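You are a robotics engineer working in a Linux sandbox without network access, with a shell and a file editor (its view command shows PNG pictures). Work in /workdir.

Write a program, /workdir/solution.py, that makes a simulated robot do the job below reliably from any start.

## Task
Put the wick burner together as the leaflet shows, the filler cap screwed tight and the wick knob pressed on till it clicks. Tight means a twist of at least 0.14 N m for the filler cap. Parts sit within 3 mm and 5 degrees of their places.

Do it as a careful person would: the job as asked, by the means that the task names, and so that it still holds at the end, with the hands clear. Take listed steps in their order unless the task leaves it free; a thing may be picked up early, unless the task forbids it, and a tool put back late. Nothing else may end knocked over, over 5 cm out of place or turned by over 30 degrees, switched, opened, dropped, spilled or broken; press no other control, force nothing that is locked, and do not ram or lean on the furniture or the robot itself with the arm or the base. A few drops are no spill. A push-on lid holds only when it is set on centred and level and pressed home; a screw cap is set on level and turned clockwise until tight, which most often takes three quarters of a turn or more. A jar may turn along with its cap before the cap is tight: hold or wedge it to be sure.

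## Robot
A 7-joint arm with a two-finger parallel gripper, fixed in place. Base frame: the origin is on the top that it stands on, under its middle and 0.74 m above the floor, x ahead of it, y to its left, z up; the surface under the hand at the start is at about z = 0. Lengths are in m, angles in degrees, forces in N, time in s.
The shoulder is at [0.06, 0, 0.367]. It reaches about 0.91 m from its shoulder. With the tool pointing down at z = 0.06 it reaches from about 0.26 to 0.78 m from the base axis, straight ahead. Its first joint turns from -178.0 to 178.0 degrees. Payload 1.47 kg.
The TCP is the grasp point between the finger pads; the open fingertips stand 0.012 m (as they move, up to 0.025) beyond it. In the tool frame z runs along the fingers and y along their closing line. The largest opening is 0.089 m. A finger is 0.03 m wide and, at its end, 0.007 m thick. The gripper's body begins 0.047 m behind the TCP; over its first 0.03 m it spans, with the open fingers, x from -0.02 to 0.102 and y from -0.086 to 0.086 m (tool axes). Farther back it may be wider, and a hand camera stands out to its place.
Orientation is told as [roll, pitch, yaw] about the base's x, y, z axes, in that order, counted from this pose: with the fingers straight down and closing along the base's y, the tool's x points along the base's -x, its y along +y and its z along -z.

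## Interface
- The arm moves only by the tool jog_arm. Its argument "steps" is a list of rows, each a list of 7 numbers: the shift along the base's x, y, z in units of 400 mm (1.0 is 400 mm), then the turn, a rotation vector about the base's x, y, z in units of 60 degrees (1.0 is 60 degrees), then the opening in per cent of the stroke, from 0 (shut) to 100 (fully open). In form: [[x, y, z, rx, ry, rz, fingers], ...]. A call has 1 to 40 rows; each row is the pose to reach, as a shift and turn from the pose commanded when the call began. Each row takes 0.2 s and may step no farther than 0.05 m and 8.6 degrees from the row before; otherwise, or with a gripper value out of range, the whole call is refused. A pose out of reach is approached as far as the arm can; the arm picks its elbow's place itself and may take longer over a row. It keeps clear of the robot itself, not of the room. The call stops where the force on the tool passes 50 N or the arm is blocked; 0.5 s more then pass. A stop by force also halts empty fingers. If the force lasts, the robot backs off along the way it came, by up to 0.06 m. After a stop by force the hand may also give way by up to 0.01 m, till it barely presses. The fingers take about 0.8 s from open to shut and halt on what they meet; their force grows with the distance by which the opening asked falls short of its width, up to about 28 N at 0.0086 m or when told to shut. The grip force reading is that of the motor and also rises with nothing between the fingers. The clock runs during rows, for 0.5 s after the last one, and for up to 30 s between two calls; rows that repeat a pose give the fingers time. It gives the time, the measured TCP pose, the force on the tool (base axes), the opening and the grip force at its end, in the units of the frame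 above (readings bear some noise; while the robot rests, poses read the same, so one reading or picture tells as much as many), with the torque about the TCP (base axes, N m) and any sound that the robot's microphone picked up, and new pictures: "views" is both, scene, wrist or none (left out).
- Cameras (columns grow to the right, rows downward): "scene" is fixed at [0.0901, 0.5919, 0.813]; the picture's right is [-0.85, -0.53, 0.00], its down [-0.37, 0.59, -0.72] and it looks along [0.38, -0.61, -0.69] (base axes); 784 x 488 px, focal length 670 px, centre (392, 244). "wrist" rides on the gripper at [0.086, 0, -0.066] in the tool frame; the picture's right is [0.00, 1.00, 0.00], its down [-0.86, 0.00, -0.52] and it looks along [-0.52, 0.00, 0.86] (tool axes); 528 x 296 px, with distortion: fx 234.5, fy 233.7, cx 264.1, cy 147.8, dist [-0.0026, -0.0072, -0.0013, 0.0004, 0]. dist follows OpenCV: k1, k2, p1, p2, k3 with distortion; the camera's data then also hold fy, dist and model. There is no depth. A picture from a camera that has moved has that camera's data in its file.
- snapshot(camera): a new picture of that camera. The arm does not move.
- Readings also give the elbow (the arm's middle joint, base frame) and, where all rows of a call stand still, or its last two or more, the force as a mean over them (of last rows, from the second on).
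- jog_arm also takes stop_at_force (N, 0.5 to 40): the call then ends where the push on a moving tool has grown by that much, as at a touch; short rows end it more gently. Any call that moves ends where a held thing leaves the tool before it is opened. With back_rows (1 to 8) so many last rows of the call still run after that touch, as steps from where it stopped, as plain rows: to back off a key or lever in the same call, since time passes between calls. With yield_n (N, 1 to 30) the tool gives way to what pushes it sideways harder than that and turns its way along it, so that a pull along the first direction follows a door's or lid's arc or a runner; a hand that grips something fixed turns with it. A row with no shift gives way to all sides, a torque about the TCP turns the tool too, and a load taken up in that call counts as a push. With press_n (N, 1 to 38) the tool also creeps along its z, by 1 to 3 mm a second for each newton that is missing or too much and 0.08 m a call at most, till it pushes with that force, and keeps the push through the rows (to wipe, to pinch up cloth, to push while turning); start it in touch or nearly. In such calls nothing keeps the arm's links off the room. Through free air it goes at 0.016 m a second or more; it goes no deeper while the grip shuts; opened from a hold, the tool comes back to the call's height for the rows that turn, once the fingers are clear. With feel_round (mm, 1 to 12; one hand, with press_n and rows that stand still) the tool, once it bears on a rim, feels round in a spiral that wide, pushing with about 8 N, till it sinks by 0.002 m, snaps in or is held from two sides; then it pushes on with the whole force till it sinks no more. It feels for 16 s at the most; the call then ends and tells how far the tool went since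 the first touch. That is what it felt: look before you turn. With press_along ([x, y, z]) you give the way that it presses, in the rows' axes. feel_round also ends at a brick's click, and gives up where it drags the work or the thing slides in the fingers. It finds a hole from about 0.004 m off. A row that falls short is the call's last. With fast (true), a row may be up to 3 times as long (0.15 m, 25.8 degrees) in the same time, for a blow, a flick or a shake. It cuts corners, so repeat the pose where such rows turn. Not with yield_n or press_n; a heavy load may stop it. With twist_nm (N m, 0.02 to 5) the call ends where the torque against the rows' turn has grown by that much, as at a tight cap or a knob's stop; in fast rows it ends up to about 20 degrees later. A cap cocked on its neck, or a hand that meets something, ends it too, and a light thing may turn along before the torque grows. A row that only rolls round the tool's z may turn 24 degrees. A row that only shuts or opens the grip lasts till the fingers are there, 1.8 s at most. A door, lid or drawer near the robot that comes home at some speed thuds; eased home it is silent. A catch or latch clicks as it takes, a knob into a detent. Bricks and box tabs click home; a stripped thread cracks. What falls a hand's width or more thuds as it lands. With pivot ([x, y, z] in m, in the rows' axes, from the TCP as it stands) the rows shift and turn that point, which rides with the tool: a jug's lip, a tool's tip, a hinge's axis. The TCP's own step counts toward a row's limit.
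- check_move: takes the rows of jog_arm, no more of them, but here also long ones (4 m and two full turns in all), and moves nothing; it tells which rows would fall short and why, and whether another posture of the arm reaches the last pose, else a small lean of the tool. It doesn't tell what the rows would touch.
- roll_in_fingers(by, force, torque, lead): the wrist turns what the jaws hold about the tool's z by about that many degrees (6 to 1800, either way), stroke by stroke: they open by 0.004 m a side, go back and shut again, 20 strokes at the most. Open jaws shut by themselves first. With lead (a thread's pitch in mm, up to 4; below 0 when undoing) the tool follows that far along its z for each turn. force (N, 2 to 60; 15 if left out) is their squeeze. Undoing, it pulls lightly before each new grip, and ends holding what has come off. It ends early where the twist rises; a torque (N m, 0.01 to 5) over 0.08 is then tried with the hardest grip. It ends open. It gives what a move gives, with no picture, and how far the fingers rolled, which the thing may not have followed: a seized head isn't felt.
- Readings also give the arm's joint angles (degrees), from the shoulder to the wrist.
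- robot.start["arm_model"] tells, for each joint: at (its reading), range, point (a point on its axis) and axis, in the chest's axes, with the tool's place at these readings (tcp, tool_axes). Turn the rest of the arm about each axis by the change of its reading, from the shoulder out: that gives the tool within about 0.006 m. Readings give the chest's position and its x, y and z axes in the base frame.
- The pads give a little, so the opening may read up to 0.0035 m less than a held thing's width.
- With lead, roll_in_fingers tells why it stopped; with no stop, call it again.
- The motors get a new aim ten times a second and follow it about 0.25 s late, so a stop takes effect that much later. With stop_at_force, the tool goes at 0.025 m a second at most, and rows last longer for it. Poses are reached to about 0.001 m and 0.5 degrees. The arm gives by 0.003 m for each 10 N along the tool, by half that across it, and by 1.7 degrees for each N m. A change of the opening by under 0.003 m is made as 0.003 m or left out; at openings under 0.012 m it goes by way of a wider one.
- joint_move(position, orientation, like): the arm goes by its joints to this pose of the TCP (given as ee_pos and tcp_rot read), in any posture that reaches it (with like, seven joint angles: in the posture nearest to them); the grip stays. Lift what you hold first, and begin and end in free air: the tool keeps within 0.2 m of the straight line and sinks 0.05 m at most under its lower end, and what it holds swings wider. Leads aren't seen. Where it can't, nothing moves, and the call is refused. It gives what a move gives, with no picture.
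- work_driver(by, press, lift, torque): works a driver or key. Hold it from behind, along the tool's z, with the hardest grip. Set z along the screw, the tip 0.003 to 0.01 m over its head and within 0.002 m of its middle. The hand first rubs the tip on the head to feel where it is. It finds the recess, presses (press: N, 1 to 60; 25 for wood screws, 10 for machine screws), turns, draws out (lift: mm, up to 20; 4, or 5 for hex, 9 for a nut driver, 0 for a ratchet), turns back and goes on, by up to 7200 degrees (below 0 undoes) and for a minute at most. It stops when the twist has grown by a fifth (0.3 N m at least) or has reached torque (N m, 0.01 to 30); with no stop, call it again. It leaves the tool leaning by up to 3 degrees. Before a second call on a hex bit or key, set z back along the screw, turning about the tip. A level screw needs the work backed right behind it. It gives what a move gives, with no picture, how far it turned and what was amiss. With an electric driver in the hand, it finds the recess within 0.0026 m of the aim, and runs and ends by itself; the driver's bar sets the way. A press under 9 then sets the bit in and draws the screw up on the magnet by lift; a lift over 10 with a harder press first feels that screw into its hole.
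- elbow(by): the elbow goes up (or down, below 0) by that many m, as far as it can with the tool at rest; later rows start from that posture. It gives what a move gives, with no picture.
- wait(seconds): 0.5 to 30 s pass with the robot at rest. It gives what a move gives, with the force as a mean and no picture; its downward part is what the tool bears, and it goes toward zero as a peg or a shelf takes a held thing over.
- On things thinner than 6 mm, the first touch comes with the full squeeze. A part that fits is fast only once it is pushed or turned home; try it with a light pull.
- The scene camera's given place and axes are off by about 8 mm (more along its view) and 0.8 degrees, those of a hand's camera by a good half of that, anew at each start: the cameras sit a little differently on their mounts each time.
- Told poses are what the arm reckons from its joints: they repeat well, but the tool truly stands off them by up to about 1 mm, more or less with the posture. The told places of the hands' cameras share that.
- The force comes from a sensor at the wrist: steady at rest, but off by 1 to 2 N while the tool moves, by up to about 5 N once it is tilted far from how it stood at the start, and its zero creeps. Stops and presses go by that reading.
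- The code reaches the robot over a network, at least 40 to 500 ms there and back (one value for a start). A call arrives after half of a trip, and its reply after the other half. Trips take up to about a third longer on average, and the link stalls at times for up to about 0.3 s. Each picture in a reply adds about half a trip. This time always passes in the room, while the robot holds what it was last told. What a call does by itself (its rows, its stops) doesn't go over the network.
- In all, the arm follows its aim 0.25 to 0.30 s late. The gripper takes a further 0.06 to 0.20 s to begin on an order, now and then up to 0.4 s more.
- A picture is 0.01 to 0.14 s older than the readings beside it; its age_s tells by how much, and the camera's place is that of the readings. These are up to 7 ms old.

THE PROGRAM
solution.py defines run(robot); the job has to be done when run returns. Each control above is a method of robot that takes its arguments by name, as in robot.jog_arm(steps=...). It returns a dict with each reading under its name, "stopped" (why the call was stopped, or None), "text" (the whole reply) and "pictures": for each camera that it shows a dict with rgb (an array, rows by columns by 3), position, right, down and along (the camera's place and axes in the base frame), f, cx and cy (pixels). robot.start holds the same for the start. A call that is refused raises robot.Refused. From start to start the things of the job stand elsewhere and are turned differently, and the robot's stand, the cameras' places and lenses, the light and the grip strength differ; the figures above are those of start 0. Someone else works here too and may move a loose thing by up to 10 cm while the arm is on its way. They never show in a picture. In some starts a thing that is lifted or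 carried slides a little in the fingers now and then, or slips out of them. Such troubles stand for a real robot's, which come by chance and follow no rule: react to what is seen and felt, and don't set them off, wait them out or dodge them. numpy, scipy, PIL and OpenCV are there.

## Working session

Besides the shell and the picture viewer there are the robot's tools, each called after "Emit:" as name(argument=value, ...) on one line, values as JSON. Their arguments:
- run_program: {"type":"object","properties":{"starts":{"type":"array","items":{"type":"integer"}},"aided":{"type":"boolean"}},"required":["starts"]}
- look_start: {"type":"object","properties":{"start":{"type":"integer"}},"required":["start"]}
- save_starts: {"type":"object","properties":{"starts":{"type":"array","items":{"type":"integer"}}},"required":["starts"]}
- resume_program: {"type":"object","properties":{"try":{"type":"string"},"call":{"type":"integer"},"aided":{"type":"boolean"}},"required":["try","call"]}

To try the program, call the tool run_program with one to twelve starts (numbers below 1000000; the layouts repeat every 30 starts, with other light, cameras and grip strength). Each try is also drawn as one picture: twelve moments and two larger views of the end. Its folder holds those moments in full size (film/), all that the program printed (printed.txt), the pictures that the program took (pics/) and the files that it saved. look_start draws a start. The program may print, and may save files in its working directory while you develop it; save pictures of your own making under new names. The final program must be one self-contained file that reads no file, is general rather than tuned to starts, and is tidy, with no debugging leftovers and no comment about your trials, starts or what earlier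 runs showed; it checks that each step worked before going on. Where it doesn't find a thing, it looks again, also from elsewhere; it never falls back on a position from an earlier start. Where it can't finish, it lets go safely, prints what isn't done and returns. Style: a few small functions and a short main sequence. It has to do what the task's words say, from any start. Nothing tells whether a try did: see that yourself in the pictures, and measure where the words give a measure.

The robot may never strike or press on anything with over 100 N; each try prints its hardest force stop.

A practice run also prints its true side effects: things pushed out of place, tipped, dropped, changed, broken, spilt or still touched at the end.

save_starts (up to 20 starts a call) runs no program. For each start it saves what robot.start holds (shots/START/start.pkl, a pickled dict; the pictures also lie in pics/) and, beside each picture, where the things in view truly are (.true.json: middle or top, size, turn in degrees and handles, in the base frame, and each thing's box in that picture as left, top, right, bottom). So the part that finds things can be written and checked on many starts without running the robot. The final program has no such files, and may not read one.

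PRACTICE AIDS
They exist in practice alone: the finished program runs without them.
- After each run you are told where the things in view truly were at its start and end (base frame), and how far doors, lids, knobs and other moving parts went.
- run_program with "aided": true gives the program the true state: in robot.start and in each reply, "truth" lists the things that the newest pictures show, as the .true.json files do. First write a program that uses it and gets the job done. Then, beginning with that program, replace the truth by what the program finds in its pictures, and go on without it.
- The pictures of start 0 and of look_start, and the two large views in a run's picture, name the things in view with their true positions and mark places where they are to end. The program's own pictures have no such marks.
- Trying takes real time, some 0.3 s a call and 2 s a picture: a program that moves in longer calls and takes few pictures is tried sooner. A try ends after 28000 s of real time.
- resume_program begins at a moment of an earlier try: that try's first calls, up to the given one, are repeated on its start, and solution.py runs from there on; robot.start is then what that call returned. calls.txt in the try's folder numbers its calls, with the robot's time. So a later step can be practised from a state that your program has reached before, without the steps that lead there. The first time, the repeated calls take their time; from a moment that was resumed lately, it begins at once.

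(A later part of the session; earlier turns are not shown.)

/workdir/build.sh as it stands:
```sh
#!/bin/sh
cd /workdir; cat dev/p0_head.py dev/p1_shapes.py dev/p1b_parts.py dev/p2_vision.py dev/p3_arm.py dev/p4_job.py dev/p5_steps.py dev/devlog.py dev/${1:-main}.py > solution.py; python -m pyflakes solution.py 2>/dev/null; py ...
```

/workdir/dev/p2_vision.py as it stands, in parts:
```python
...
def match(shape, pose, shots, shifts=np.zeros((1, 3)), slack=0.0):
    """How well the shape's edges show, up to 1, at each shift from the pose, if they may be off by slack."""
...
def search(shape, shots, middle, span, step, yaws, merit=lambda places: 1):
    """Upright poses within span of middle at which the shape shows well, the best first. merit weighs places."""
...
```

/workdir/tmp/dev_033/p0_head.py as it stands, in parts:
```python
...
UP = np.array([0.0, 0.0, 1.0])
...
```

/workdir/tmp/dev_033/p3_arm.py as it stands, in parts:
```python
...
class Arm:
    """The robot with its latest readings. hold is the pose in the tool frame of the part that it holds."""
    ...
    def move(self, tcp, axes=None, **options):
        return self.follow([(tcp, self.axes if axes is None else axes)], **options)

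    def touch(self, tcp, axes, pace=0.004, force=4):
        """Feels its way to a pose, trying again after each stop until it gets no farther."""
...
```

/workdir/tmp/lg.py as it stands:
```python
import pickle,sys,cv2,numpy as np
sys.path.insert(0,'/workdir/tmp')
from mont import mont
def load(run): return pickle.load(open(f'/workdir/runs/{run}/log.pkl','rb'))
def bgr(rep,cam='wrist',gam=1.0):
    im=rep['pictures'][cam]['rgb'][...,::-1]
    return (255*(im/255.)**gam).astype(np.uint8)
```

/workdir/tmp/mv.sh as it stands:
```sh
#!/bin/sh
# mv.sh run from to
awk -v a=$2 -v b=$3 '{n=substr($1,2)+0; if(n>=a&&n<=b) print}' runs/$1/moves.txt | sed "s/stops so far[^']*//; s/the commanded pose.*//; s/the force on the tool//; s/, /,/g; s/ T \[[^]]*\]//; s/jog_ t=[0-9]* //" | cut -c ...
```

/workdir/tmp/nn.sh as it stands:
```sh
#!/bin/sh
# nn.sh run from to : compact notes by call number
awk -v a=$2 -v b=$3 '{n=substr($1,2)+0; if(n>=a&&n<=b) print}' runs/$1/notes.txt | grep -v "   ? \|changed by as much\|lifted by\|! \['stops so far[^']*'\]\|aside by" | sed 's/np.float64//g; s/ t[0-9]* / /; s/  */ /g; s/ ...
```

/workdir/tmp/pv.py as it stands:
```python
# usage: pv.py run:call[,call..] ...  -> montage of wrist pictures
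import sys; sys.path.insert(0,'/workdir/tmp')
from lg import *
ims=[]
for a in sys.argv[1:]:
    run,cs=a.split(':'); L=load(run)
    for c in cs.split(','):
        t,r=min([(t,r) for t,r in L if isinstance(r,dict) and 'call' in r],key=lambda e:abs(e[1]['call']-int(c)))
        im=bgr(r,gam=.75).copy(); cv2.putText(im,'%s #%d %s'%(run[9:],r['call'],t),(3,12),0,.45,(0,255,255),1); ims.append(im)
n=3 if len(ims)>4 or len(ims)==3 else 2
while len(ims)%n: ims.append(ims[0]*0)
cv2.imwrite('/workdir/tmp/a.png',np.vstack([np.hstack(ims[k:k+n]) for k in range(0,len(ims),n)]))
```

Emit:
resume_program(try="035_start167", call=257, aided=true)

```text
start 167: the program ran to its end; ended at 545 s after 26 calls; force stops 0; side effects: ws filler is still touched; picture: runs/036_start167/film.png
truly, at the start (base frame, m): stove tank middle [0.494, -0.042, 0.086], turned 177.0 degrees; stove wick middle [0.336, 0.069, 0.025], turned -175.0 degrees; stove wick middle [0.3, 0.066, 0.025], turned -175.0 degrees; stove wick middle [0.264, 0.063, 0.025], turned -175.0 degrees; stove wick middle [0.339, 0.033, 0.025], turned -175.0 degrees; stove wick middle [0.303, 0.03, 0.025], turned -175.0 degrees; stove wick middle [0.267, 0.027, 0.025], turned -175.0 degrees; narrow burner sleeve middle [0.668, -0.024, 0.036], turned 168.0 degrees; flame spreader middle [0.722, 0.081, 0.012], turned 174.0 degrees; wide burner sleeve middle [0.67, -0.126, 0.039], turned -177.0 degrees; wind shield middle [0.265, -0.136, 0.049], turned 158.0 degrees; pan support middle [0.88, -0.159, 0.013], turned -149.0 degrees; filler cap middle [0.792, 0.033, 0.009], turned 153.0 degrees; wick knob middle [0.149, -0.036, 0.011], turned -177.0 degrees; leaflet middle [0.438, -0.402, 0.133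], turned -171.0 degrees; wick holder middle [0.301, 0.048, 0.011], turned -175.0 degrees
truly, at the end (base frame, m): stove tank middle [0.507, 0.024, 0.086], turned 176.0 degrees; stove wick middle [0.526, 0.051, 0.081], turned 13.0 degrees; stove wick middle [0.54, 0.021, 0.081], turned 11.0 degrees; stove wick middle [0.522, -0.006, 0.081], turned 163.0 degrees; stove wick middle [0.489, -0.003, 0.081], turned 130.0 degrees; stove wick middle [0.475, 0.026, 0.081], turned 160.0 degrees; stove wick middle [0.493, 0.053, 0.081], turned 174.0 degrees; narrow burner sleeve middle [0.668, -0.024, 0.036], turned 168.0 degrees; flame spreader middle [0.722, 0.081, 0.012], turned 174.0 degrees; wide burner sleeve middle [0.67, -0.126, 0.039], turned -177.0 degrees; wind shield middle [0.265, -0.136, 0.049], turned 158.0 degrees; pan support middle [0.88, -0.159, 0.013], turned -149.0 degrees; filler cap middle [0.43, -0.014, 0.068], turned -10.0 degrees; wick knob middle [0.149, -0.036, 0.011], turned -177.0 degrees; wick holder middle [0.301, 0.048, 0.011], turned -175.0 degrees; leaflet middle [0.438, -0.402, 0.133], turned -171.0 degrees
les: [-14.3, 16.7, 12.6, 141.6, -14.9, 30.3, 165.5]
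elbow: [0.1922, -0.0219, 0.633]
joints allow a turn about the tool's z of: [10.0, -360.0]
chest position: [-0.0001, -0.0, 0.3669]
chest axes: [[1.0, 0.0, 0.0], [0.0, 1.0, 0.0], [0.0, 0.0, 1.0]]
stopped in row 3: the force on the tool changed by as much as was asked; the commanded pose now lies on the row's line, as far along as the tool got
{'name': 'stove tank', 'centre': [0.511, 0.025, 0.086], 'size': [0.21, 0.21, 0.172], 'yaw': 176.0, 'tilt': 0, 'foot_top_z': [0.0, 0.172]}
{'name': 'filler cap', 'centre': [0.434, -0.012, 0.068], 'size': [0.031, 0.03, 0.018], 'yaw': -11.0, 'tilt': 0, 'foot_top_z': [0.059, 0.077]}
[ 0.4351 -0.0126  0.0904] [0.1, 0.0, 0.2] 0.0295 28.0
[0. 0. 0.]
{'name': 'stove tank', 'centre': [0.51, 0.025, 0.086], 'size': [0.21, 0.21, 0.172], 'yaw': 176.0, 'tilt': 0, 'foot_top_z': [0.0, 0.172]}
{'name': 'filler cap', 'centre': [0.433, -0.013, 0.068], 'size': [0.031, 0.03, 0.018], 'yaw': -10.0, 'tilt': 0, 'foot_top_z': [0.059, 0.077]}
[ 0.4343 -0.0128  0.0906] [-2.6, -1.4, 1.4] 0.0295 27.5
[0.0016 0.     0.    ]
{'name': 'stove tank', 'centre': [0.511, 0.025, 0.086], 'size': [0.21, 0.21, 0.172], 'yaw': 176.0, 'tilt': 0, 'foot_top_z': [0.0, 0.172]}
{'name': 'filler cap', 'centre': [0.434, -0.013, 0.068], 'size': [0.031, 0.03, 0.018], 'yaw': -10.0, 'tilt': 0, 'foot_top_z': [0.059, 0.077]}
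[ 0.4356 -0.0128  0.0911] [-0.8, -0.1, 0.1] 0.0295 27.5
[-0.0008  0.0014  0.    ]
{'name': 'stove tank', 'centre': [0.51, 0.025, 0.086], 'size': [0.21, 0.21, 0.172], 'yaw': 176.0, 'tilt': 0, 'foot_top_z': [0.0, 0.172]}
{'name': 'filler cap', 'centre': [0.432, -0.012, 0.068], 'size': [0.031, 0.03, 0.018], 'yaw': -10.0, 'tilt': 1, 'foot_top_z': [0.059, 0.077]}
[ 0.4345 -0.0119  0.0927] [1.5, -0.9, 0.8] 0.0295 27.8
[-0.0008 -0.0014  0.    ]
{'name': 'stove tank', 'centre': [0.509, 0.024, 0.086], 'size': [0.21, 0.21, 0.172], 'yaw': 176.0, 'tilt': 0, 'foot_top_z': [0.0, 0.172]}
{'name': 'filler cap', 'centre': [0.432, -0.014, 0.068], 'size': [0.031, 0.03, 0.018], 'yaw': -11.0, 'tilt': 0, 'foot_top_z': [0.059, 0.077]}
[ 0.4347 -0.0134  0.0938] [0.2, 0.7, 0.7] 0.0295 27.8
[0. 0. 0.]
{'name': 'stove tank', 'centre': [0.507, 0.024, 0.086], 'size': [0.21, 0.21, 0.172], 'yaw': 176.0, 'tilt': 0, 'foot_top_z': [0.0, 0.172]}
{'name': 'filler cap', 'centre': [0.43, -0.014, 0.068], 'size': [0.031, 0.03, 0.018], 'yaw': -10.0, 'tilt': 0, 'foot_top_z': [0.059, 0.077]}
[ 0.434  -0.0127  0.0947] [-0.1, -0.4, 0.4] 0.0295 28.1
```

```bash
cd /workdir && cat > dev/e15.py <<'E'


def run(robot):
    arm = Arm(robot)
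    def show():
        rep = robot.snapshot(camera="wrist")
        print([(t["centre"], t["tilt"], t["foot_top_z"]) for t in rep["truth"] if t["name"] in ("filler cap", "stove tank")])
    tcp, axes = arm.tcp, arm.axes
    for k in range(4):
        ok = arm.move(tcp + 0.006 * UP, axes, pace=0.002, rest=1, stop_at_force=4)
        print(ok, (arm.tcp - tcp) * 1e3, arm.reply["force"], arm.reply["ft_torque"], arm.reply["stopped"])
        show()
        if ok: break
    arm.touch(tcp - 0.008 * UP, axes, pace=0.001)
    print("down", (arm.tcp - tcp) * 1e3, arm.reply["force"]); show()
    for k in range(1, 6):
        arm.move(tcp + 0.0015 * k * UP, axes, rest=2)
        print((arm.tcp - tcp) * 1e3, arm.reply["force"], arm.reply["ft_torque"]); show()
E
./build.sh e15; grep -h -A3 "filler cap close" runs/03[0-3]*/notes.txt | grep "foot above" | awk '{print $6}' | sort -n | tr '\n' ' '
```

```text
-2.3 -0.8 -0.8 -0.7 -0.7 -0.6 -0.6 -0.6 -0.5 -0.4 -0.4 -0.4 -0.4 -0.3 -0.3 -0.2 -0.2 -0.2 -0.2 -0.2 -0.1 -0.1 -0.1 0.0 0.0 0.0 0.2 0.2 0.3 1.0 4.7 5.0 
```

Emit:
resume_program(try="035_start167", call=257, aided=true)

```text
start 167: the program ran to its end; ended at 532 s after 17 calls; force stops 0; side effects: ws filler is still touched; picture: runs/037_start167/film.png
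truly, at the start (base frame, m): stove tank middle [0.494, -0.042, 0.086], turned 177.0 degrees; stove wick middle [0.336, 0.069, 0.025], turned -175.0 degrees; stove wick middle [0.3, 0.066, 0.025], turned -175.0 degrees; stove wick middle [0.264, 0.063, 0.025], turned -175.0 degrees; stove wick middle [0.339, 0.033, 0.025], turned -175.0 degrees; stove wick middle [0.303, 0.03, 0.025], turned -175.0 degrees; stove wick middle [0.267, 0.027, 0.025], turned -175.0 degrees; narrow burner sleeve middle [0.668, -0.024, 0.036], turned 168.0 degrees; flame spreader middle [0.722, 0.081, 0.012], turned 174.0 degrees; wide burner sleeve middle [0.67, -0.126, 0.039], turned -177.0 degrees; wind shield middle [0.265, -0.136, 0.049], turned 158.0 degrees; pan support middle [0.88, -0.159, 0.013], turned -149.0 degrees; filler cap middle [0.792, 0.033, 0.009], turned 153.0 degrees; wick knob middle [0.149, -0.036, 0.011], turned -177.0 degrees; leaflet middle [0.438, -0.402, 0.133], turned -171.0 degrees; wick holder middle [0.301, 0.048, 0.011], turned -175.0 degrees
truly, at the end (base frame, m): stove tank middle [0.511, 0.026, 0.086], turned 176.0 degrees; stove wick middle [0.529, 0.053, 0.081], turned 11.0 degrees; stove wick middle [0.544, 0.024, 0.081], turned 21.0 degrees; stove wick middle [0.526, -0.004, 0.081], turned 170.0 degrees; stove wick middle [0.493, -0.001, 0.081], turned 134.0 degrees; stove wick middle [0.478, 0.028, 0.081], turned 163.0 degrees; stove wick middle [0.497, 0.055, 0.081], turned -160.0 degrees; narrow burner sleeve middle [0.668, -0.024, 0.036], turned 168.0 degrees; flame spreader middle [0.722, 0.081, 0.012], turned 174.0 degrees; wide burner sleeve middle [0.67, -0.126, 0.039], turned -177.0 degrees; wind shield middle [0.265, -0.136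, 0.049], turned 158.0 degrees; pan support middle [0.88, -0.159, 0.013], turned -149.0 degrees; filler cap middle [0.434, -0.012, 0.075], turned -11.0 degrees; wick knob middle [0.149, -0.036, 0.011], turned -177.0 degrees; wick holder middle [0.301, 0.048, 0.011], turned -175.0 degrees; leaflet middle [0.438, -0.402, 0.133], turned -171.0 degrees
False [0.1 0.  0.1] [0.1, -0.1, 0.3] [0.01, 0.01, -0.01] stopped in row 2: the force on the tool changed by as much as was asked; the commanded pose now lies on the row's line, as far along as the tool got
[([0.511, 0.025, 0.086], 0, [0.0, 0.172]), ([0.434, -0.012, 0.068], 0, [0.059, 0.077])]
True [-0.3 -0.1  5.9] [0.3, 0.2, -0.3] [-0.01, 0.06, 0.0] None
[([0.511, 0.025, 0.086], 0, [0.0, 0.172]), ([0.434, -0.012, 0.073], 0, [0.064, 0.082])]
down [-0.1  0.6 -0.3] [0.1, 0.0, 0.4]
[([0.511, 0.026, 0.086], 0, [0.0, 0.172]), ([0.434, -0.012, 0.068], 0, [0.059, 0.077])]
[-0.2  0.2  1.9] [0.4, 2.7, -0.6] [0.06, 0.05, -0.01]
[([0.511, 0.026, 0.086], 0, [0.0, 0.172]), ([0.434, -0.012, 0.069], 0, [0.06, 0.078])]
[ 0.3 -0.6  2.6] [-0.5, 0.7, -0.2] [0.0, 0.04, 0.0]
[([0.511, 0.026, 0.086], 0, [0.0, 0.172]), ([0.434, -0.013, 0.07], 1, [0.061, 0.079])]
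[-0.1  0.3  4.4] [0.3, 0.2, -0.3] [-0.02, 0.06, -0.01]
[([0.511, 0.026, 0.086], 0, [0.0, 0.172]), ([0.434, -0.012, 0.072], 0, [0.063, 0.081])]
[0.1 0.  6.3] [0.6, 0.1, -0.2] [0.0, 0.09, -0.01]
[([0.511, 0.026, 0.086], 0, [0.0, 0.172]), ([0.434, -0.012, 0.074], 0, [0.065, 0.083])]
[ 0.1 -0.1  7.1] [0.6, 0.3, 0.0] [-0.04, 0.09, -0.01]
[([0.511, 0.026, 0.086], 0, [0.0, 0.172]), ([0.434, -0.012, 0.075], 0, [0.066, 0.084])]
```

```bash
cd /workdir && ./build.sh && cat > tmp/db.py <<'E'
import glob,re,sys,collections
C=collections.Counter()
for d in sorted(glob.glob('/workdir/runs/0*')):
    no=int(d.split('/')[-1][:3])
    if no not in map(int,sys.argv[1:]): continue
    try: N=open(d+'/notes.txt').read().split('\n')
    except: continue
    for i,l in enumerate(N):
        m=re.match(r'#(\d+) t\d+ (.*) close by grip .* true-est \[(.*?)\] tilt (\d+)',l)
        if not m: continue
        hs=[]; end=''
        for k in N[i+1:]:
            f=re.search(r'foot above seat (\S+)',k)
            if f: hs.append(float(f[1]))
            elif '   !' in k: continue
            else: end=k[:70]; break
        name=re.sub(r' \d','',m[2]); C[name]+=1
        e=[float(x) for x in m[3].split()]
        if len(hs)!=1 or abs(e[2])>1.6 or 'TROUBLE' in end: print(d[-12:],m[1],m[2],e,'tilt',m[4],hs,end if 'TROUBLE' in end else '')
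print(C)
E
python tmp/db.py 25 26 30 31 33
```

```text
/025_start61 79 wick 1 [0.0, -0.3, -0.5] tilt 1 [] 
/025_start61 108 wick 2 [0.7, -0.0, 0.2] tilt 1 [] 
/025_start61 138 wick 3 [-0.5, 1.4, 0.0] tilt 0 [] 
/025_start61 168 wick 4 [0.2, 1.0, 0.0] tilt 2 [] 
/025_start61 199 wick 5 [0.2, -0.1, 0.4] tilt 1 [] 
/025_start61 230 wick 6 [0.8, 0.4, -0.0] tilt 2 [] 
/025_start61 260 filler cap [-0.1, -0.5, -0.3] tilt 0 [] 
/025_start62 81 wick 1 [-2.4, 0.2, 0.1] tilt 1 [] 
/025_start62 110 wick 2 [-1.0, 0.8, -0.3] tilt 1 [] 
/025_start62 140 wick 3 [0.1, 0.0, -0.9] tilt 3 [] 
/025_start62 170 wick 4 [-1.0, -0.1, 0.0] tilt 1 [] 
/025_start62 199 wick 5 [-0.5, 0.2, 0.7] tilt 1 [] 
/025_start62 229 wick 6 [0.9, 0.6, -0.8] tilt 0 [] 
/025_start62 280 filler cap [-1.3, 0.1, 0.6] tilt 0 [] 
/025_start62 430 wick knob [-0.7, 0.8, -0.1] tilt 0 [] 
/025_start62 469 narrow sleeve [-1.1, 0.6, 0.2] tilt 0 [] 
/025_start62 498 wide sleeve [-0.9, -0.0, -0.4] tilt 0 [] 
/025_start62 546 flame spreader [0.1, 0.0, -0.1] tilt 0 [] 
/025_start62 576 wind shield [0.4, -0.0, -1.8] tilt 1 [] 
/025_start62 615 pan support [0.1, -5.6, -0.2] tilt 0 [] 
/025_start67 79 wick 1 [1.0, 0.1, 0.5] tilt 2 [] 
/025_start67 108 wick 2 [0.9, -0.4, -0.3] tilt 1 [] 
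/025_start67 138 wick 3 [-0.3, 0.6, 0.2] tilt 1 [] 
/025_start67 167 wick 4 [1.1, 0.4, 0.4] tilt 1 [] 
/025_start67 196 wick 5 [-0.8, -0.5, -0.0] tilt 1 [] 
/025_start67 226 wick 6 [-0.1, -1.0, 0.8] tilt 1 [] 
/025_start67 279 filler cap [0.5, -0.2, 1.2] tilt 0 [] 
/025_start67 431 wick knob [0.7, 0.0, 0.6] tilt 0 [] 
/025_start67 471 narrow sleeve [1.3, -0.1, 0.8] tilt 0 [] 
/025_start67 500 wide sleeve [0.2, -0.1, 0.3] tilt 0 [] 
/025_start67 529 flame spreader [0.6, 0.5, -0.1] tilt 1 [] 
/025_start67 557 wind shield [-0.9, 0.1, -2.0] tilt 0 [] 
/025_start67 605 pan support [6.1, 3.9, -0.1] tilt 0 [] 
/025_start69 79 wick 1 [0.3, 0.2, 0.2] tilt 1 [] 
/025_start69 108 wick 2 [0.5, 0.2, -0.6] tilt 1 [] 
/025_start69 138 wick 3 [-0.8, 0.4, -0.1] tilt 2 [] 
/025_start69 167 wick 4 [-0.1, -0.1, -0.3] tilt 0 [] 
/025_start69 197 wick 5 [0.3, -0.4, -0.2] tilt 1 [] 
/025_start69 228 wick 6 [0.6, 0.2, -0.2] tilt 0 [] 
/025_start69 293 filler cap [0.9, 0.8, -0.0] tilt 0 [] 
/025_start69 412 wick knob [0.1, -0.0, 0.1] tilt 0 [] 
/025_start69 455 narrow sleeve [-0.2, 0.3, 0.3] tilt 1 [] 
/025_start69 484 wide sleeve [0.1, -0.1, -2.7] tilt 1 [] 
/025_start69 514 flame spreader [0.0, 0.5, -0.1] tilt 0 [] 
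/025_start69 542 wind shield [-0.8, 0.8, -5.5] tilt 1 [] 
/025_start69 582 pan support [-1.4, -6.2, -0.8] tilt 1 [] 
/025_start70 81 wick 1 [0.6, 0.0, -0.1] tilt 0 [] 
/025_start70 110 wick 2 [0.4, -0.0, 0.4] tilt 1 [] 
/025_start70 140 wick 3 [0.6, -0.4, 0.5] tilt 1 [] 
/025_start70 170 wick 4 [0.8, -0.1, 0.1] tilt 1 [] 
/025_start70 200 wick 5 [0.8, -0.6, 0.6] tilt 1 [] 
/025_start70 231 wick 6 [1.2, 0.1, 0.3] tilt 3 [] 
/025_start75 79 wick 1 [1.7, 0.4, -0.6] tilt 0 [] 
/025_start75 108 wick 2 [1.4, 1.1, -0.1] tilt 1 [] 
/025_start75 138 wick 3 [0.1, 2.0, 0.8] tilt 0 [] 
/025_start75 168 wick 4 [1.6, 1.7, 0.8] tilt 1 [] 
/025_start75 198 wick 5 [-0.9, -0.1, 0.6] tilt 0 [] 
/025_start75 229 wick 6 [-0.1, 1.4, 0.7] tilt 0 [] 
/025_start75 259 filler cap [0.3, -0.1, -1.0] tilt 0 [] 
/025_start75 391 wick knob [0.2, 0.1, -0.2] tilt 0 [] 
/025_start75 431 narrow sleeve [0.3, 0.4, -7.4] tilt 0 [] 
/025_start75 445 narrow sleeve [-0.2, 1.3, -7.0] tilt 1 [] 
/025_start75 460 narrow sleeve [0.2, 1.1, -6.9] tilt 1 [] 
/025_start75 475 narrow sleeve [-0.0, 0.1, -6.0] tilt 1 [] 
/025_start75 492 narrow sleeve [0.5, 1.1, -5.5] tilt 1 [] 
/025_start75 508 narrow sleeve [0.7, 0.9, -5.4] tilt 1 [] 
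/025_start76 83 wick 1 [0.9, -0.3, 0.9] tilt 0 [] 
/025_start76 112 wick 2 [1.0, -0.0, 0.3] tilt 1 [] 
/025_start76 142 wick 3 [0.3, 0.4, 0.3] tilt 1 [] 
/025_start76 172 wick 4 [0.3, -0.0, -0.2] tilt 1 [] 
/025_start76 202 wick 5 [-0.8, -0.4, -0.0] tilt 1 [] 
/025_start76 234 wick 6 [-0.6, 0.1, 0.4] tilt 1 [] 
/025_start76 302 filler cap [-0.1, -0.4, -0.5] tilt 0 [] 
/025_start76 398 wick knob [1.4, -0.2, -0.6] tilt 0 [] 
/025_start76 439 narrow sleeve [-0.5, -0.4, -0.3] tilt 0 [] 
/025_start76 468 wide sleeve [-0.4, 0.3, -0.7] tilt 0 [] 
/025_start76 500 flame spreader [1.0, 0.2, -0.1] tilt 0 [] 
/025_start76 529 wind shield [0.3, 0.2, -1.7] tilt 1 [] 
/025_start76 577 pan support [0.2, -6.6, -1.0] tilt 1 [] 
/025_start77 79 wick 1 [0.0, 0.4, -0.0] tilt 1 [] 
/025_start77 108 wick 2 [-0.4, 0.1, -0.0] tilt 1 [] 
/025_start77 138 wick 3 [-0.4, -0.0, -0.3] tilt 1 [] 
/025_start77 167 wick 4 [0.3, -0.1, -0.1] tilt 0 [] 
/025_start77 197 wick 5 [-0.3, -0.7, 0.1] tilt 2 [] 
/025_start77 228 wick 6 [-0.3, 0.7, -0.5] tilt 1 [] 
/025_start77 260 filler cap [-0.1, -0.1, 0.3] tilt 0 [] 
/025_start77 433 wick knob [-0.7, 0.4, -0.3] tilt 0 [] 
/025_start77 476 narrow sleeve [0.3, 0.3, -0.4] tilt 0 [] 
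/025_start77 505 wide sleeve [-0.5, -0.3, -0.2] tilt 0 [] 
/025_start77 533 flame spreader [0.9, -0.0, 0.2] tilt 1 [] 
/025_start77 563 wind shield [0.2, -1.0, -2.2] tilt 1 [] 
/025_start77 603 pan support [6.5, 2.6, 0.6] tilt 0 [] 
/025_start78 84 wick 1 [0.2, -0.3, -0.1] tilt 0 [] 
/025_start78 113 wick 2 [-0.1, 0.2, 0.2] tilt 1 [] 
/025_start78 143 wick 3 [-0.5, 0.1, 0.8] tilt 1 [] 
/025_start78 173 wick 4 [0.6, 0.4, 0.4] tilt 1 [] 
/025_start78 204 wick 5 [0.3, 0.1, 0.6] tilt 2 [] 
/025_start78 258 wick 6 [-0.4, 0.2, 0.1] tilt 0 [] 
/025_start78 288 filler cap [0.7, 0.3, 0.2] tilt 1 [] 
/025_start78 472 wick knob [0.2, -0.2, -0.9] tilt 0 [] 
/025_start78 516 narrow sleeve [0.1, 0.4, -0.1] tilt 0 [] 
/025_start78 545 wide sleeve [-0.4, 0.0, -0.3] tilt 0 [] 
/025_start78 576 flame spreader [1.1, -0.5, -0.7] tilt 0 [] 
/025_start78 605 wind shield [0.0, -0.5, -1.9] tilt 1 [] 
/025_start78 648 pan support [-0.8, -6.3, -0.9] tilt 1 [] 
/025_start82 81 wick 1 [0.7, -0.3, 0.2] tilt 1 [] 
/025_start82 110 wick 2 [-0.5, -0.3, 0.2] tilt 2 [] 
/025_start82 148 wick 3 [0.3, -0.1, -0.4] tilt 1 [] 
/025_start82 177 wick 4 [0.5, -1.0, 0.1] tilt 0 [] 
/025_start82 205 wick 5 [-1.0, -1.0, -0.1] tilt 0 [] 
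/025_start82 235 wick 6 [0.8, 0.2, -0.0] tilt 1 [] 
/025_start82 295 filler cap [0.9, 1.4, 0.2] tilt 1 [] 
/025_start87 82 wick 1 [0.2, -0.4, -0.1] tilt 1 [] 
/025_start87 111 wick 2 [-0.3, 0.6, 0.3] tilt 1 [] 
/025_start87 140 wick 3 [-0.2, -0.5, 0.5] tilt 1 [] 
/025_start87 168 wick 4 [-0.5, 0.4, 0.3] tilt 0 [] 
/025_start87 198 wick 5 [-0.6, -0.0, 0.4] tilt 1 [] 
/025_start87 229 wick 6 [-0.4, -0.0, -0.1] tilt 0 [] 
/025_start87 282 filler cap [-1.1, -0.3, 0.2] tilt 0 [] 
/025_start87 377 wick knob [-0.7, -0.4, -0.0] tilt 0 [] 
/025_start87 419 narrow sleeve [-0.3, 0.2, -0.7] tilt 0 [] 
/025_start87 449 wide sleeve [0.1, -0.4, 0.2] tilt 0 [] 
/025_start87 511 flame spreader [-0.1, 0.6, -0.1] tilt 0 [] 
/025_start87 540 wind shield [-0.3, 1.1, -0.1] tilt 0 [] 
/025_start87 592 pan support [5.4, 4.2, -0.5] tilt 0 [] 
/025_start87 607 pan support [1.1, -7.5, -0.3] tilt 0 [] 
/025_start89 102 wick 1 [-1.3, -0.3, 0.0] tilt 1 [] 
/025_start89 132 wick 2 [-1.1, 0.8, -0.4] tilt 1 [] 
/025_start89 162 wick 3 [-1.1, -1.3, -0.6] tilt 2 [] 
026_start101 549 wind shield [-0.4, 0.1, -2.0] tilt 1 [0.4] 
026_start101 592 pan support [0.6, -5.5, -0.4] tilt 0 [] 
026_start102 236 wick 6 [-0.1, 0.3, -2.4] tilt 1 [2.1] 
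026_start102 563 pan support [-4.1, -5.5, -0.6] tilt 0 [] 
026_start103 232 wick 6 [1.4, 1.0, -1.7] tilt 0 [1.7] 
026_start103 264 filler cap [0.6, 0.9, -5.0] tilt 2 [3.6] 
026_start103 482 wide sleeve [0.3, 0.1, -3.3] tilt 1 [2.3] 
026_start103 607 pan support [6.5, 4.4, -0.8] tilt 0 [] 
026_start104 554 pan support [-0.9, -7.3, -1.5] tilt 1 [] 
/026_start75 113 wick 2 [1.3, 0.5, -2.6] tilt 0 [2.4] 
/026_start75 605 wind shield [-1.4, 1.4, -4.7] tilt 179 [3.6] 
/026_start75 648 pan support [1.2, -5.3, -0.7] tilt 1 [] 
/026_start82 659 pan support [4.5, -5.8, -0.9] tilt 0 [] 
/026_start90 81 wick 1 [-0.7, 0.4, -1.8] tilt 1 [1.8] 
/026_start90 173 wick 4 [-0.0, 0.1, -2.7] tilt 0 [2.2] 
/026_start90 291 filler cap [-0.8, 0.1, -3.3] tilt 179 [8.6] 
/026_start94 412 wick knob [0.7, -1.0, -3.8] tilt 0 [4.2] 
/026_start94 656 pan support [7.0, 3.2, -1.1] tilt 0 [] 
/026_start95 287 filler cap [-1.1, -0.5, -3.6] tilt 2 [2.8] 
/026_start95 514 narrow sleeve [0.9, -0.2, -4.5] tilt 0 [4.1] 
/026_start95 649 pan support [1.7, -6.5, -0.9] tilt 0 [] 
/026_start96 642 pan support [-4.1, -5.3, -0.2] tilt 0 [] 
030_start121 558 wind shield [0.7, 0.4, -1.7] tilt 1 [-0.3] 
030_start121 600 pan support [-0.3, -6.5, -1.7] tilt 1 [-0.1] 
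030_start122 620 wick knob [-0.1, -0.0, -3.0] tilt 79 [10.3] 
030_start122 682 wick knob [-0.2, 1.4, -2.9] tilt 79 [10.5] 
030_start124 620 pan support [-2.1, -2.2, -5.9] tilt 2 [15.7] 
030_start126 689 wide sleeve [-1.9, 1.3, -3.3] tilt 0 [2.6] 
030_start126 785 wind shield [0.3, -0.7, -2.0] tilt 1 [0.6] 
030_start127 456 wick knob [-0.2, -0.7, -2.0] tilt 0 [2.4] 
030_start127 694 pan support [-0.6, -6.9, -15.2] tilt 5 [10.1] 
030_start128 603 wind shield [1.2, 0.5, -2.5] tilt 1 [0.8] 
030_start131 446 narrow sleeve [-0.4, 0.2, -3.2] tilt 0 [3.2] 
030_start131 475 wide sleeve [-0.9, -0.3, -3.9] tilt 0 [4.7] 
030_start131 535 wind shield [0.2, 0.1, -3.9] tilt 1 [2.8] 
031_start134 458 wide sleeve [0.5, -0.4, -3.1] tilt 1 [3.5] 
031_start136 804 wide sleeve [-0.4, -0.4, -4.2] tilt 0 [4.5] 
031_start136 834 flame spreader [0.6, -0.8, -6.6] tilt 0 [6.3] 
033_start144 171 wick 4 [0.4, 0.3, -2.0] tilt 1 [1.7] 
033_start144 616 pan support [-3.0, -4.5, 0.1] tilt 0 [11.9, 11.2, 11.9, 11.7, 11.8, 11.3, 11.8, 11.7, 10.7, 10.5, 11.7, 11.5, 11.8, 11.3, 10.2, 10.2, 10.8] #685 t1255 TROUBLE pan support it does not meet its seat
033_start147 82 wick 1 [1.5, 1.1, -1.8] tilt 1 [2.1] 
033_start147 139 wick 3 [0.6, -1.1, -1.8] tilt 0 [1.5] 
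033_start147 441 narrow sleeve [-0.6, 0.5, -3.6] tilt 0 [4.1] 
033_start148 514 wind shield [0.0, 1.4, -2.0] tilt 1 [1.3] 
033_start149 450 wick knob [-1.0, -0.5, 0.1] tilt 0 [10.5, 0.5] 
033_start149 591 wind shield [-1.4, 0.7, -1.9] tilt 1 [0.7] 
033_start151 228 wick 6 [-1.7, 0.6, 0.2] tilt 0 [19.9, 0.1] 
033_start151 485 wide sleeve [0.2, -1.1, -7.2] tilt 0 [6.5] 
033_start151 544 wind shield [-0.2, -1.0, -2.5] tilt 1 [0.6] 
033_start151 601 pan support [-0.1, -6.7, -4.5] tilt 2 [1.3] 
033_start152 444 wick knob [1.0, 2.3, 0.5] tilt 0 [7.7, 10.5, 10.4, 10.4, 9.2, 0.5] 
033_start152 604 wind shield [0.8, 0.4, -5.5] tilt 1 [4.4] 
033_start154 199 wick 5 [-1.2, -1.4, -0.3] tilt 2 [20.0, 20.0, 0.0] 
033_start155 115 wick 2 [-0.4, 0.0, -3.2] tilt 1 [2.9] 
033_start155 265 filler cap [-1.8, -0.2, 1.7] tilt 1 [-2.3] 
033_start155 563 wind shield [-0.5, 0.8, -3.3] tilt 1 [2.2] 
Counter({'wick': 348, 'filler cap': 56, 'narrow sleeve': 55, 'wick knob': 52, 'pan support': 47, 'wide sleeve': 46, 'flame spreader': 46, 'wind shield': 46})
```

```bash
cd /workdir && sh tmp/nn.sh 034_start20 745 770 200; sh tmp/mv.sh 034_start20 760 764 260; echo; sh tmp/nn.sh 034_start20 845 860 200;  sh tmp/mv.sh 034_start20 853 857 260
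```

```text
#745 ! ['hardest press of base, trunk or arm so far: 35 N']
#746 ! ['heard: thud', 'hardest press of base, trunk or arm so far: 35 N', 'stopped in row 12: the held thing left the tool; the commanded pose is now the measured one']
#746 TROUBLE wick knob the wick knob has slipped away
#747 wick knob trouble [ 0.674 -0.249 0. ]  [130.1 217.6 -5. ] tilt 132 yaw -25.0 [ 0. 0. 129.9] 
#748 ! ['hardest press of base, trunk or arm so far: 35 N']
#749 ! ['hardest press of base, trunk or arm so far: 35 N']
#750 ! ['hardest press of base, trunk or arm so far: 35 N']
#751 ! ['hardest press of base, trunk or arm so far: 35 N']
#752 ! ['hardest press of base, trunk or arm so far: 35 N']
#754 ! ['hardest press of base, trunk or arm so far: 35 N']
#755 ! ['hardest press of base, trunk or arm so far: 35 N']
#755 chose #0 of 16 twist -93 lean 0 room 20.0  [-28. 54. -17. 43. 14. 85. 88.]
#756 wick knob above 0.46 [ 0.531 -0.174 0. ]  [274.2 159.7 -2. ] tilt 78 yaw -21.0 [ 0. 0. 14.7] 
#758 ! ['hardest press of base, trunk or arm so far: 35 N']
#759 ! ['hardest press of base, trunk or arm so far: 35 N']
#759 chose #0 of 2 twist -41 lean -19 room 8.4  [-22. 39. -4. 104. 20. 53. 28.]
#762 ! ['hardest press of base, trunk or arm so far: 35 N']
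#763 ! ['hardest press of base, trunk or arm so far: 35 N', 'stopped in row 9: the force on the tool passed its limit at 50 N (the readings are from after the stop); the commanded pose is now the meas
#763 TROUBLE wick knob stopped in row 9: the force on the tool passed its limit at 50 N (the readings are from after the stop); the commanded pose is now the measured one
#764 wick knob trouble [ 0.531 -0.174 0. ]  [274.2 159.7 -2. ] tilt 78 yaw -21.0 [ 0. 0. 14.7] 
#765 ! ['hardest press of base, trunk or arm so far: 35 N']
#766 ! ['hardest press of base, trunk or arm so far: 35 N']
#767 ! ['hardest press of base, trunk or arm so far: 35 N']
#769 ! ['hardest press of base, trunk or arm so far: 35 N']
#769 chose #0 of 31 twist 37 lean 0 room 20.0  [-13. 20. -2. 96. 1. 64. -37.]
#770 wick knob above 0.47 [ 0.437 -0.173 0. ]  [367.5 158.6 -2. ] tilt 78 yaw -21.0 [ -0. -0. -150.9] 
#762 [0.5384,-0.1736,0.3] [0.3,0.2,177.6] F [0.4,-0.2,0.1] gap 0.008 0.1 J [-14.5,8.7,-5.7,111.1,0.7,60.0,-18.0]  ['hardest press of base,trunk or arm so far: 35 N']
#763 [0.5409,-0.1731,0.1757] [0.0,-11.1,-168.2] F [0.4,-0.4,0.4] gap 0.008 0.0 J [-13.2,25.7,-5.1,107.5,-3.9,56.6,-27.3]  ['hardest press of base,trunk or arm so far: 35 N','stopped in row 9:  passed its limit at 50 N (the readings are from after the stop); 

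#847 ! ['hardest press of base, trunk or arm so far: 35 N']
#848 ! ['hardest press of base, trunk or arm so far: 35 N']
#848 chose #0 of 3 twist 50 lean -19 room 20.0  [ 15. 19. 1. 140. -28. 36. -30.]
#851 ! ['hardest press of base, trunk or arm so far: 35 N']
#852 ! ['hardest press of base, trunk or arm so far: 35 N']
#852 chose #0 of 3 twist 107 lean -19 room 20.0  [ 15. 14. -5. 151. -70. 16. -52.]
#853 examined 5 [0.39, 0.38, 0.51, 0.36, 0.38, 0.37]
#853 wick knob examined lying [0.414 0.057 0. ]  [-1.1 -0.6 -7. ] tilt 79 yaw 30.0 [ -0. -0. -131.9] 
#855 ! ['hardest press of base, trunk or arm so far: 35 N']
#856 ! ['hardest press of base, trunk or arm so far: 35 N', 'stopped in row 7: the force on the tool passed its limit at 50 N (the readings are from after the stop); the commanded pose is now the meas
#856 TROUBLE wick knob stopped in row 7: the force on the tool passed its limit at 50 N (the readings are from after the stop); the commanded pose is now the measured one
#857 wick knob trouble [0.414 0.057 0. ]  [-1.1 -0.6 -7. ] tilt 79 yaw 30.0 [ -0. -0. -131.9] 
#858 ! ['hardest press of base, trunk or arm so far: 35 N']
#859 ! ['hardest press of base, trunk or arm so far: 35 N']
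#860 ! ['hardest press of base, trunk or arm so far: 35 N']
#855 [0.5129,-0.0331,0.2736] [0.3,3.9,-42.0] F [0.1,-0.4,0.0] gap 0.0364 0.1 J [11.2,2.7,-16.7,122.4,3.9,57.9,-145.6]  ['hardest press of base,trunk or arm so far: 35 N']
#856 [0.4577,0.0195,0.1229] [-0.4,28.6,-41.8] F [0.5,0.1,-0.3] gap 0.0364 0.1 J [5.7,24.6,-11.4,121.5,23.9,61.1,-160.7]  ['hardest press of base,trunk or arm so far: 35 N','stopped in row 7:  passed its limit at 50 N (the readings are from after the stop); 
```

```bash
cd /workdir && grep -n "hardest press" runs/034_start20/notes.txt | head -2 | cut -c1-260; for d in runs/0[23]*; do grep -H -m1 "hardest press" $d/notes.txt 2>/dev/null | cut -c1-200; done; sh tmp/nn.sh 034_start20 756 756 200; grep -n "tank" runs/034_start20/notes.txt | cut -c1-150 | tail -8;  python tmp/pv.py 034_start20:756,760,764,853,857,770
```

```text
355:#699 t1536    ! ['the wrist leant on something, up to 39 N', 'hardest press of base, trunk or arm so far: 35 N', 'stopped in row 9: the arm was blocked (hand on something outside); the commanded pose is now the measured one']
356:#700 t1539    ! ['the wrist leant on something, up to 48 N', 'hardest press of base, trunk or arm so far: 35 N', 'stopped in row 9: the arm was blocked (hand on something outside); the commanded pose is now the measured one']
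runs/023_start32/notes.txt:#194 t312    ! ['the forearm leant on something, up to 58 N', 'hardest press of base, trunk or arm so far: 57 N', 'stops so far: 1', 'stopped in row 14: the arm was blocked 
runs/034_start20/notes.txt:#699 t1536    ! ['the wrist leant on something, up to 39 N', 'hardest press of base, trunk or arm so far: 35 N', 'stopped in row 9: the arm was blocked (hand on something ou
#756 wick knob above 0.46 [ 0.531 -0.174 0. ]  [274.2 159.7 -2. ] tilt 78 yaw -21.0 [ 0. 0. 14.7] 
7:#18 t41 tank calibrated [ 0.503 -0.063  0.   ] true-est [-1.3 -0.2  0. ] tilt 0 yaw -175.0 [ 0.   0.  95.2] 
434:#775 t1681 check tank 0.60 [ 0.0049 -0.0112  0.      0.      0.      7.8292]
```

View /workdir/tmp/a.png

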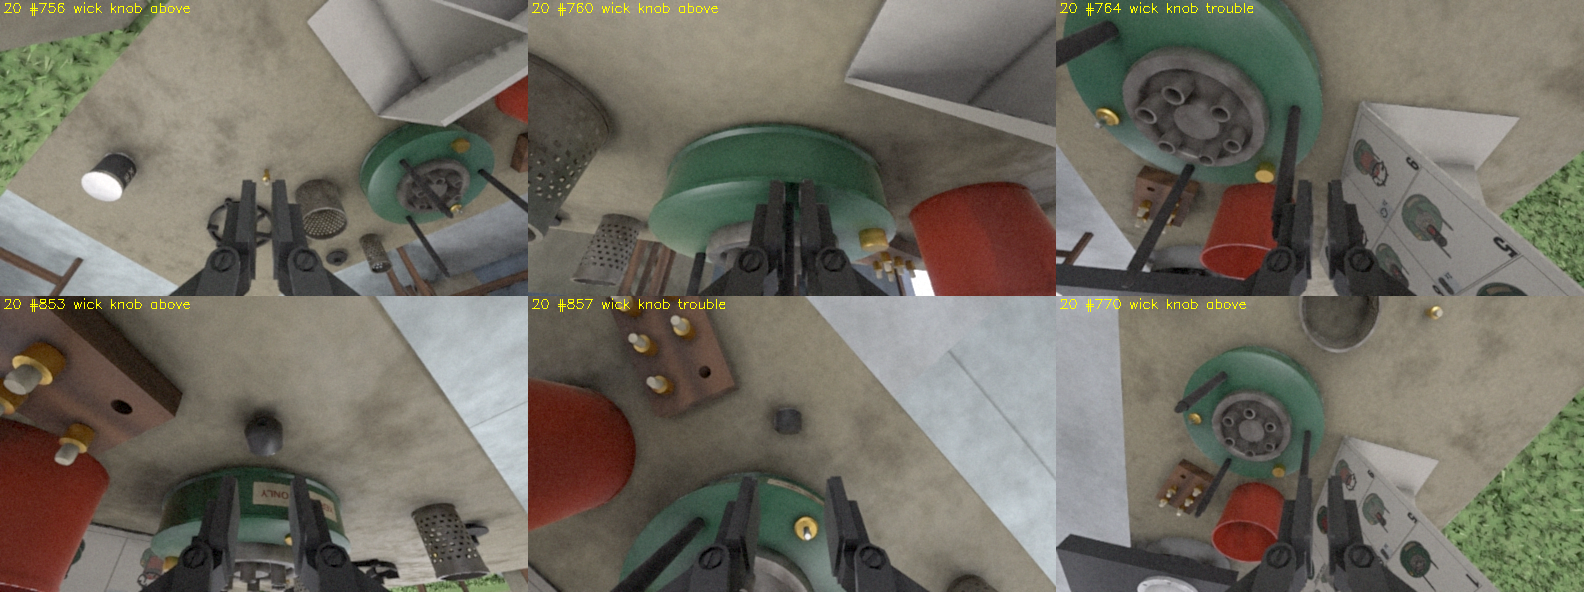

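```bash
cd /workdir && sh tmp/nn.sh 034_start20 680 706 170 | grep -v "hardest press of base, trunk or arm so far: 35 N'\]"; sh tmp/mv.sh 034_start20 695 701 150; python tmp/pv.py 034_start20:692,697,701,708; grep leaflet runs/034_start20/notes.txt | head -1; cat shots/20/*scene*.true.json shots/20/pics/*scene*.true.json 2>/dev/null | python -c "
import sys,re; print(re.sub(r'\s+',' ',sys.stdin.read())[:100])"
```

```text
#682 chose #0 of 18 twist 146 lean -15 room 7.4  [ -26. 44. 29. 100. -50. 35. -115.]
#683 wick knob look 0.39 drawback 152 width 26 [ 0.688 -0.022 0. ]  [ 0.3 -1.8 -7. ] tilt 49 yaw -18.0 [ 0. 0. 51.] 
#686 gap 0.028 [0.9, 0.2, 0.2]
#689 TROUBLE wick knob there is no good grip
#690 wick knob trouble [ 0.688 -0.022 0. ]  [ 1.3 -1.8 73. ] tilt 51 yaw -19.0 [ 0. 0. 51.] 
#694 chose #0 of 241 twist 18 lean 51 room 3.4  [-75. 62. 55. 130. 16. -41. -65.]
#694 aside at [ 0.6832 -0.25 0.0096 47.5885 -56.8807 -87.3223]
#696 ! ['the wrist leant on something, up to 17 N']
#697 ! ['the wrist leant on something, up to 29 N', 'stopped in row 5: the arm was blocked (hand on something outside); the commanded pose is now the measured one']
#698 ! ['the wrist leant on something, up to 26 N', 'stopped in row 4: the arm was blocked (hand on something outside); the commanded pose is now the measured one']
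#699 ! ['the wrist leant on something, up to 39 N', 'hardest press of base, trunk or arm so far: 35 N', 'stopped in row 9: the arm was blocked (hand on something outside)
#700 ! ['the wrist leant on something, up to 48 N', 'hardest press of base, trunk or arm so far: 35 N', 'stopped in row 9: the arm was blocked (hand on something outside)
#702 ! ['the wrist leant on something, up to 27 N', 'hardest press of base, trunk or arm so far: 35 N', 'stopped in row 8: the arm was blocked; the commanded pose is now 
#703 ! ['the wrist leant on something, up to 35 N', 'hardest press of base, trunk or arm so far: 35 N', 'stopped in row 5: the arm was blocked (hand on something outside)
#704 ! ['the wrist leant on something, up to 43 N', 'hardest press of base, trunk or arm so far: 35 N', 'stopped in row 9: the arm was blocked (hand on something outside)
#705 ! ['the wrist leant on something, up to 34 N', 'hardest press of base, trunk or arm so far: 35 N', 'stopped in row 5: the arm was blocked (hand on something outside)
#706 ! ['the wrist leant on something, up to 25 N', 'hardest press of base, trunk or arm so far: 35 N', 'stopped in row 15: the arm was blocked; the commanded pose is now
#696 [0.6472,-0.2453,0.0453] [0.7,51.3,170.5] F [2.3,0.6,-1.5] gap 0.028 27.8 J [-66.0,75.1,49.5,113.6,11.5,-39.7,-67.3] {'stop_at_force': 4} ['the wr
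#697 [0.6495,-0.2475,0.045] [0.9,51.5,170.6] F [1.0,0.5,0.2] gap 0.028 27.7 J [-65.9,75.3,49.4,113.0,11.1,-39.5,-67.1] {'stop_at_force': 4} ['the wris
#698 [0.6506,-0.2492,0.0456] [1.1,51.8,170.6] F [1.0,0.6,0.1] gap 0.028 27.8 J [-65.8,75.5,49.3,112.6,10.9,-39.6,-67.1] {'stop_at_force': 4} ['the wri
#699 [0.6542,-0.2542,0.0469] [1.7,52.4,170.6] F [0.8,0.7,0.1] gap 0.028 27.7 J [-65.6,75.9,49.2,111.7,10.2,-39.9,-66.7] {'stop_at_force': 4} ['the wri
#700 [0.6558,-0.2563,0.0476] [1.9,52.8,170.6] F [1.1,0.6,0.0] gap 0.028 27.9 J [-65.4,76.0,49.1,111.2,9.9,-40.1,-66.5] {'stop_at_force': 4} ['the wris
#701 [0.6568,-0.2573,0.0493] [1.9,52.8,170.5] F [0.9,0.6,0.1] gap 0.028 28.1 J [-65.3,75.7,49.0,111.1,9.9,-39.8,-66.2] {'stop_at_force': 4} ['the wris
#29 t65 leaflet 0.33 [ 0.318 -0.339  0.   ] true-est [-0.2  1.9  0. ] tilt 0 yaw -175.0 [ 0.  0. 95.] (old)
{"time_s": 0.0, "things": [{"name": "stove tank", "centre": [0.502, -0.063, 0.086], "size": [0.21, 0
```

View /workdir/tmp/a.png

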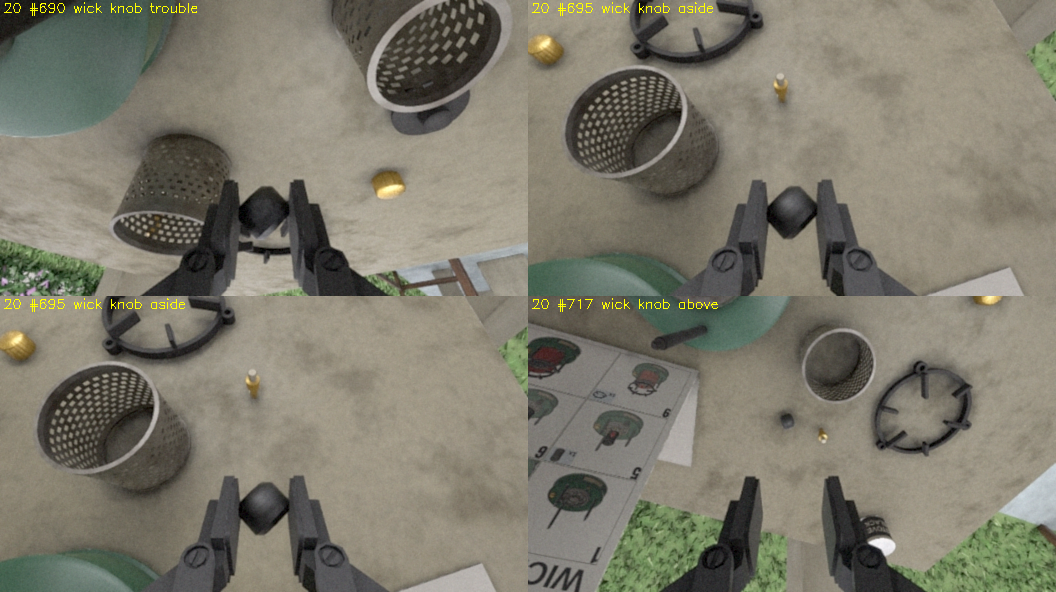

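```bash
cd /workdir; grep -l "blocked" runs/0[23]*/notes.txt; for d in runs/0[23]*; do grep -h "chose" $d/notes.txt 2>/dev/null; done | python -c "
import sys,re,numpy as np
J=[];L=[]
for l in sys.stdin:
    m=re.search(r'lean (-?\d+).*\[([^\[\]]*)\]\s*$',l)
    if m:
        j=[float(x) for x in m[2].split()]
        if len(j)==7: J.append(j); L.append(abs(int(m[1])))
J=np.array(J);L=np.array(L)
for a,b in ((0,10),(10,21),(21,41),(41,90)):
    s=abs(J[(L>=a)&(L<b),2]); print(a,b,len(s),np.percentile(s,[50,90,99,100]),(s>45).sum())
"
```

```text
runs/023_start32/notes.txt
runs/032_start0/notes.txt
runs/034_start20/notes.txt
0 10 4169 [  9.  25.  49. 151.] 68
10 21 2194 [ 11.  32.  53. 114.] 46
21 41 528 [ 12.    35.    95.73 137.  ] 18
41 90 59 [ 17.    53.4  126.26 128.  ] 9
```

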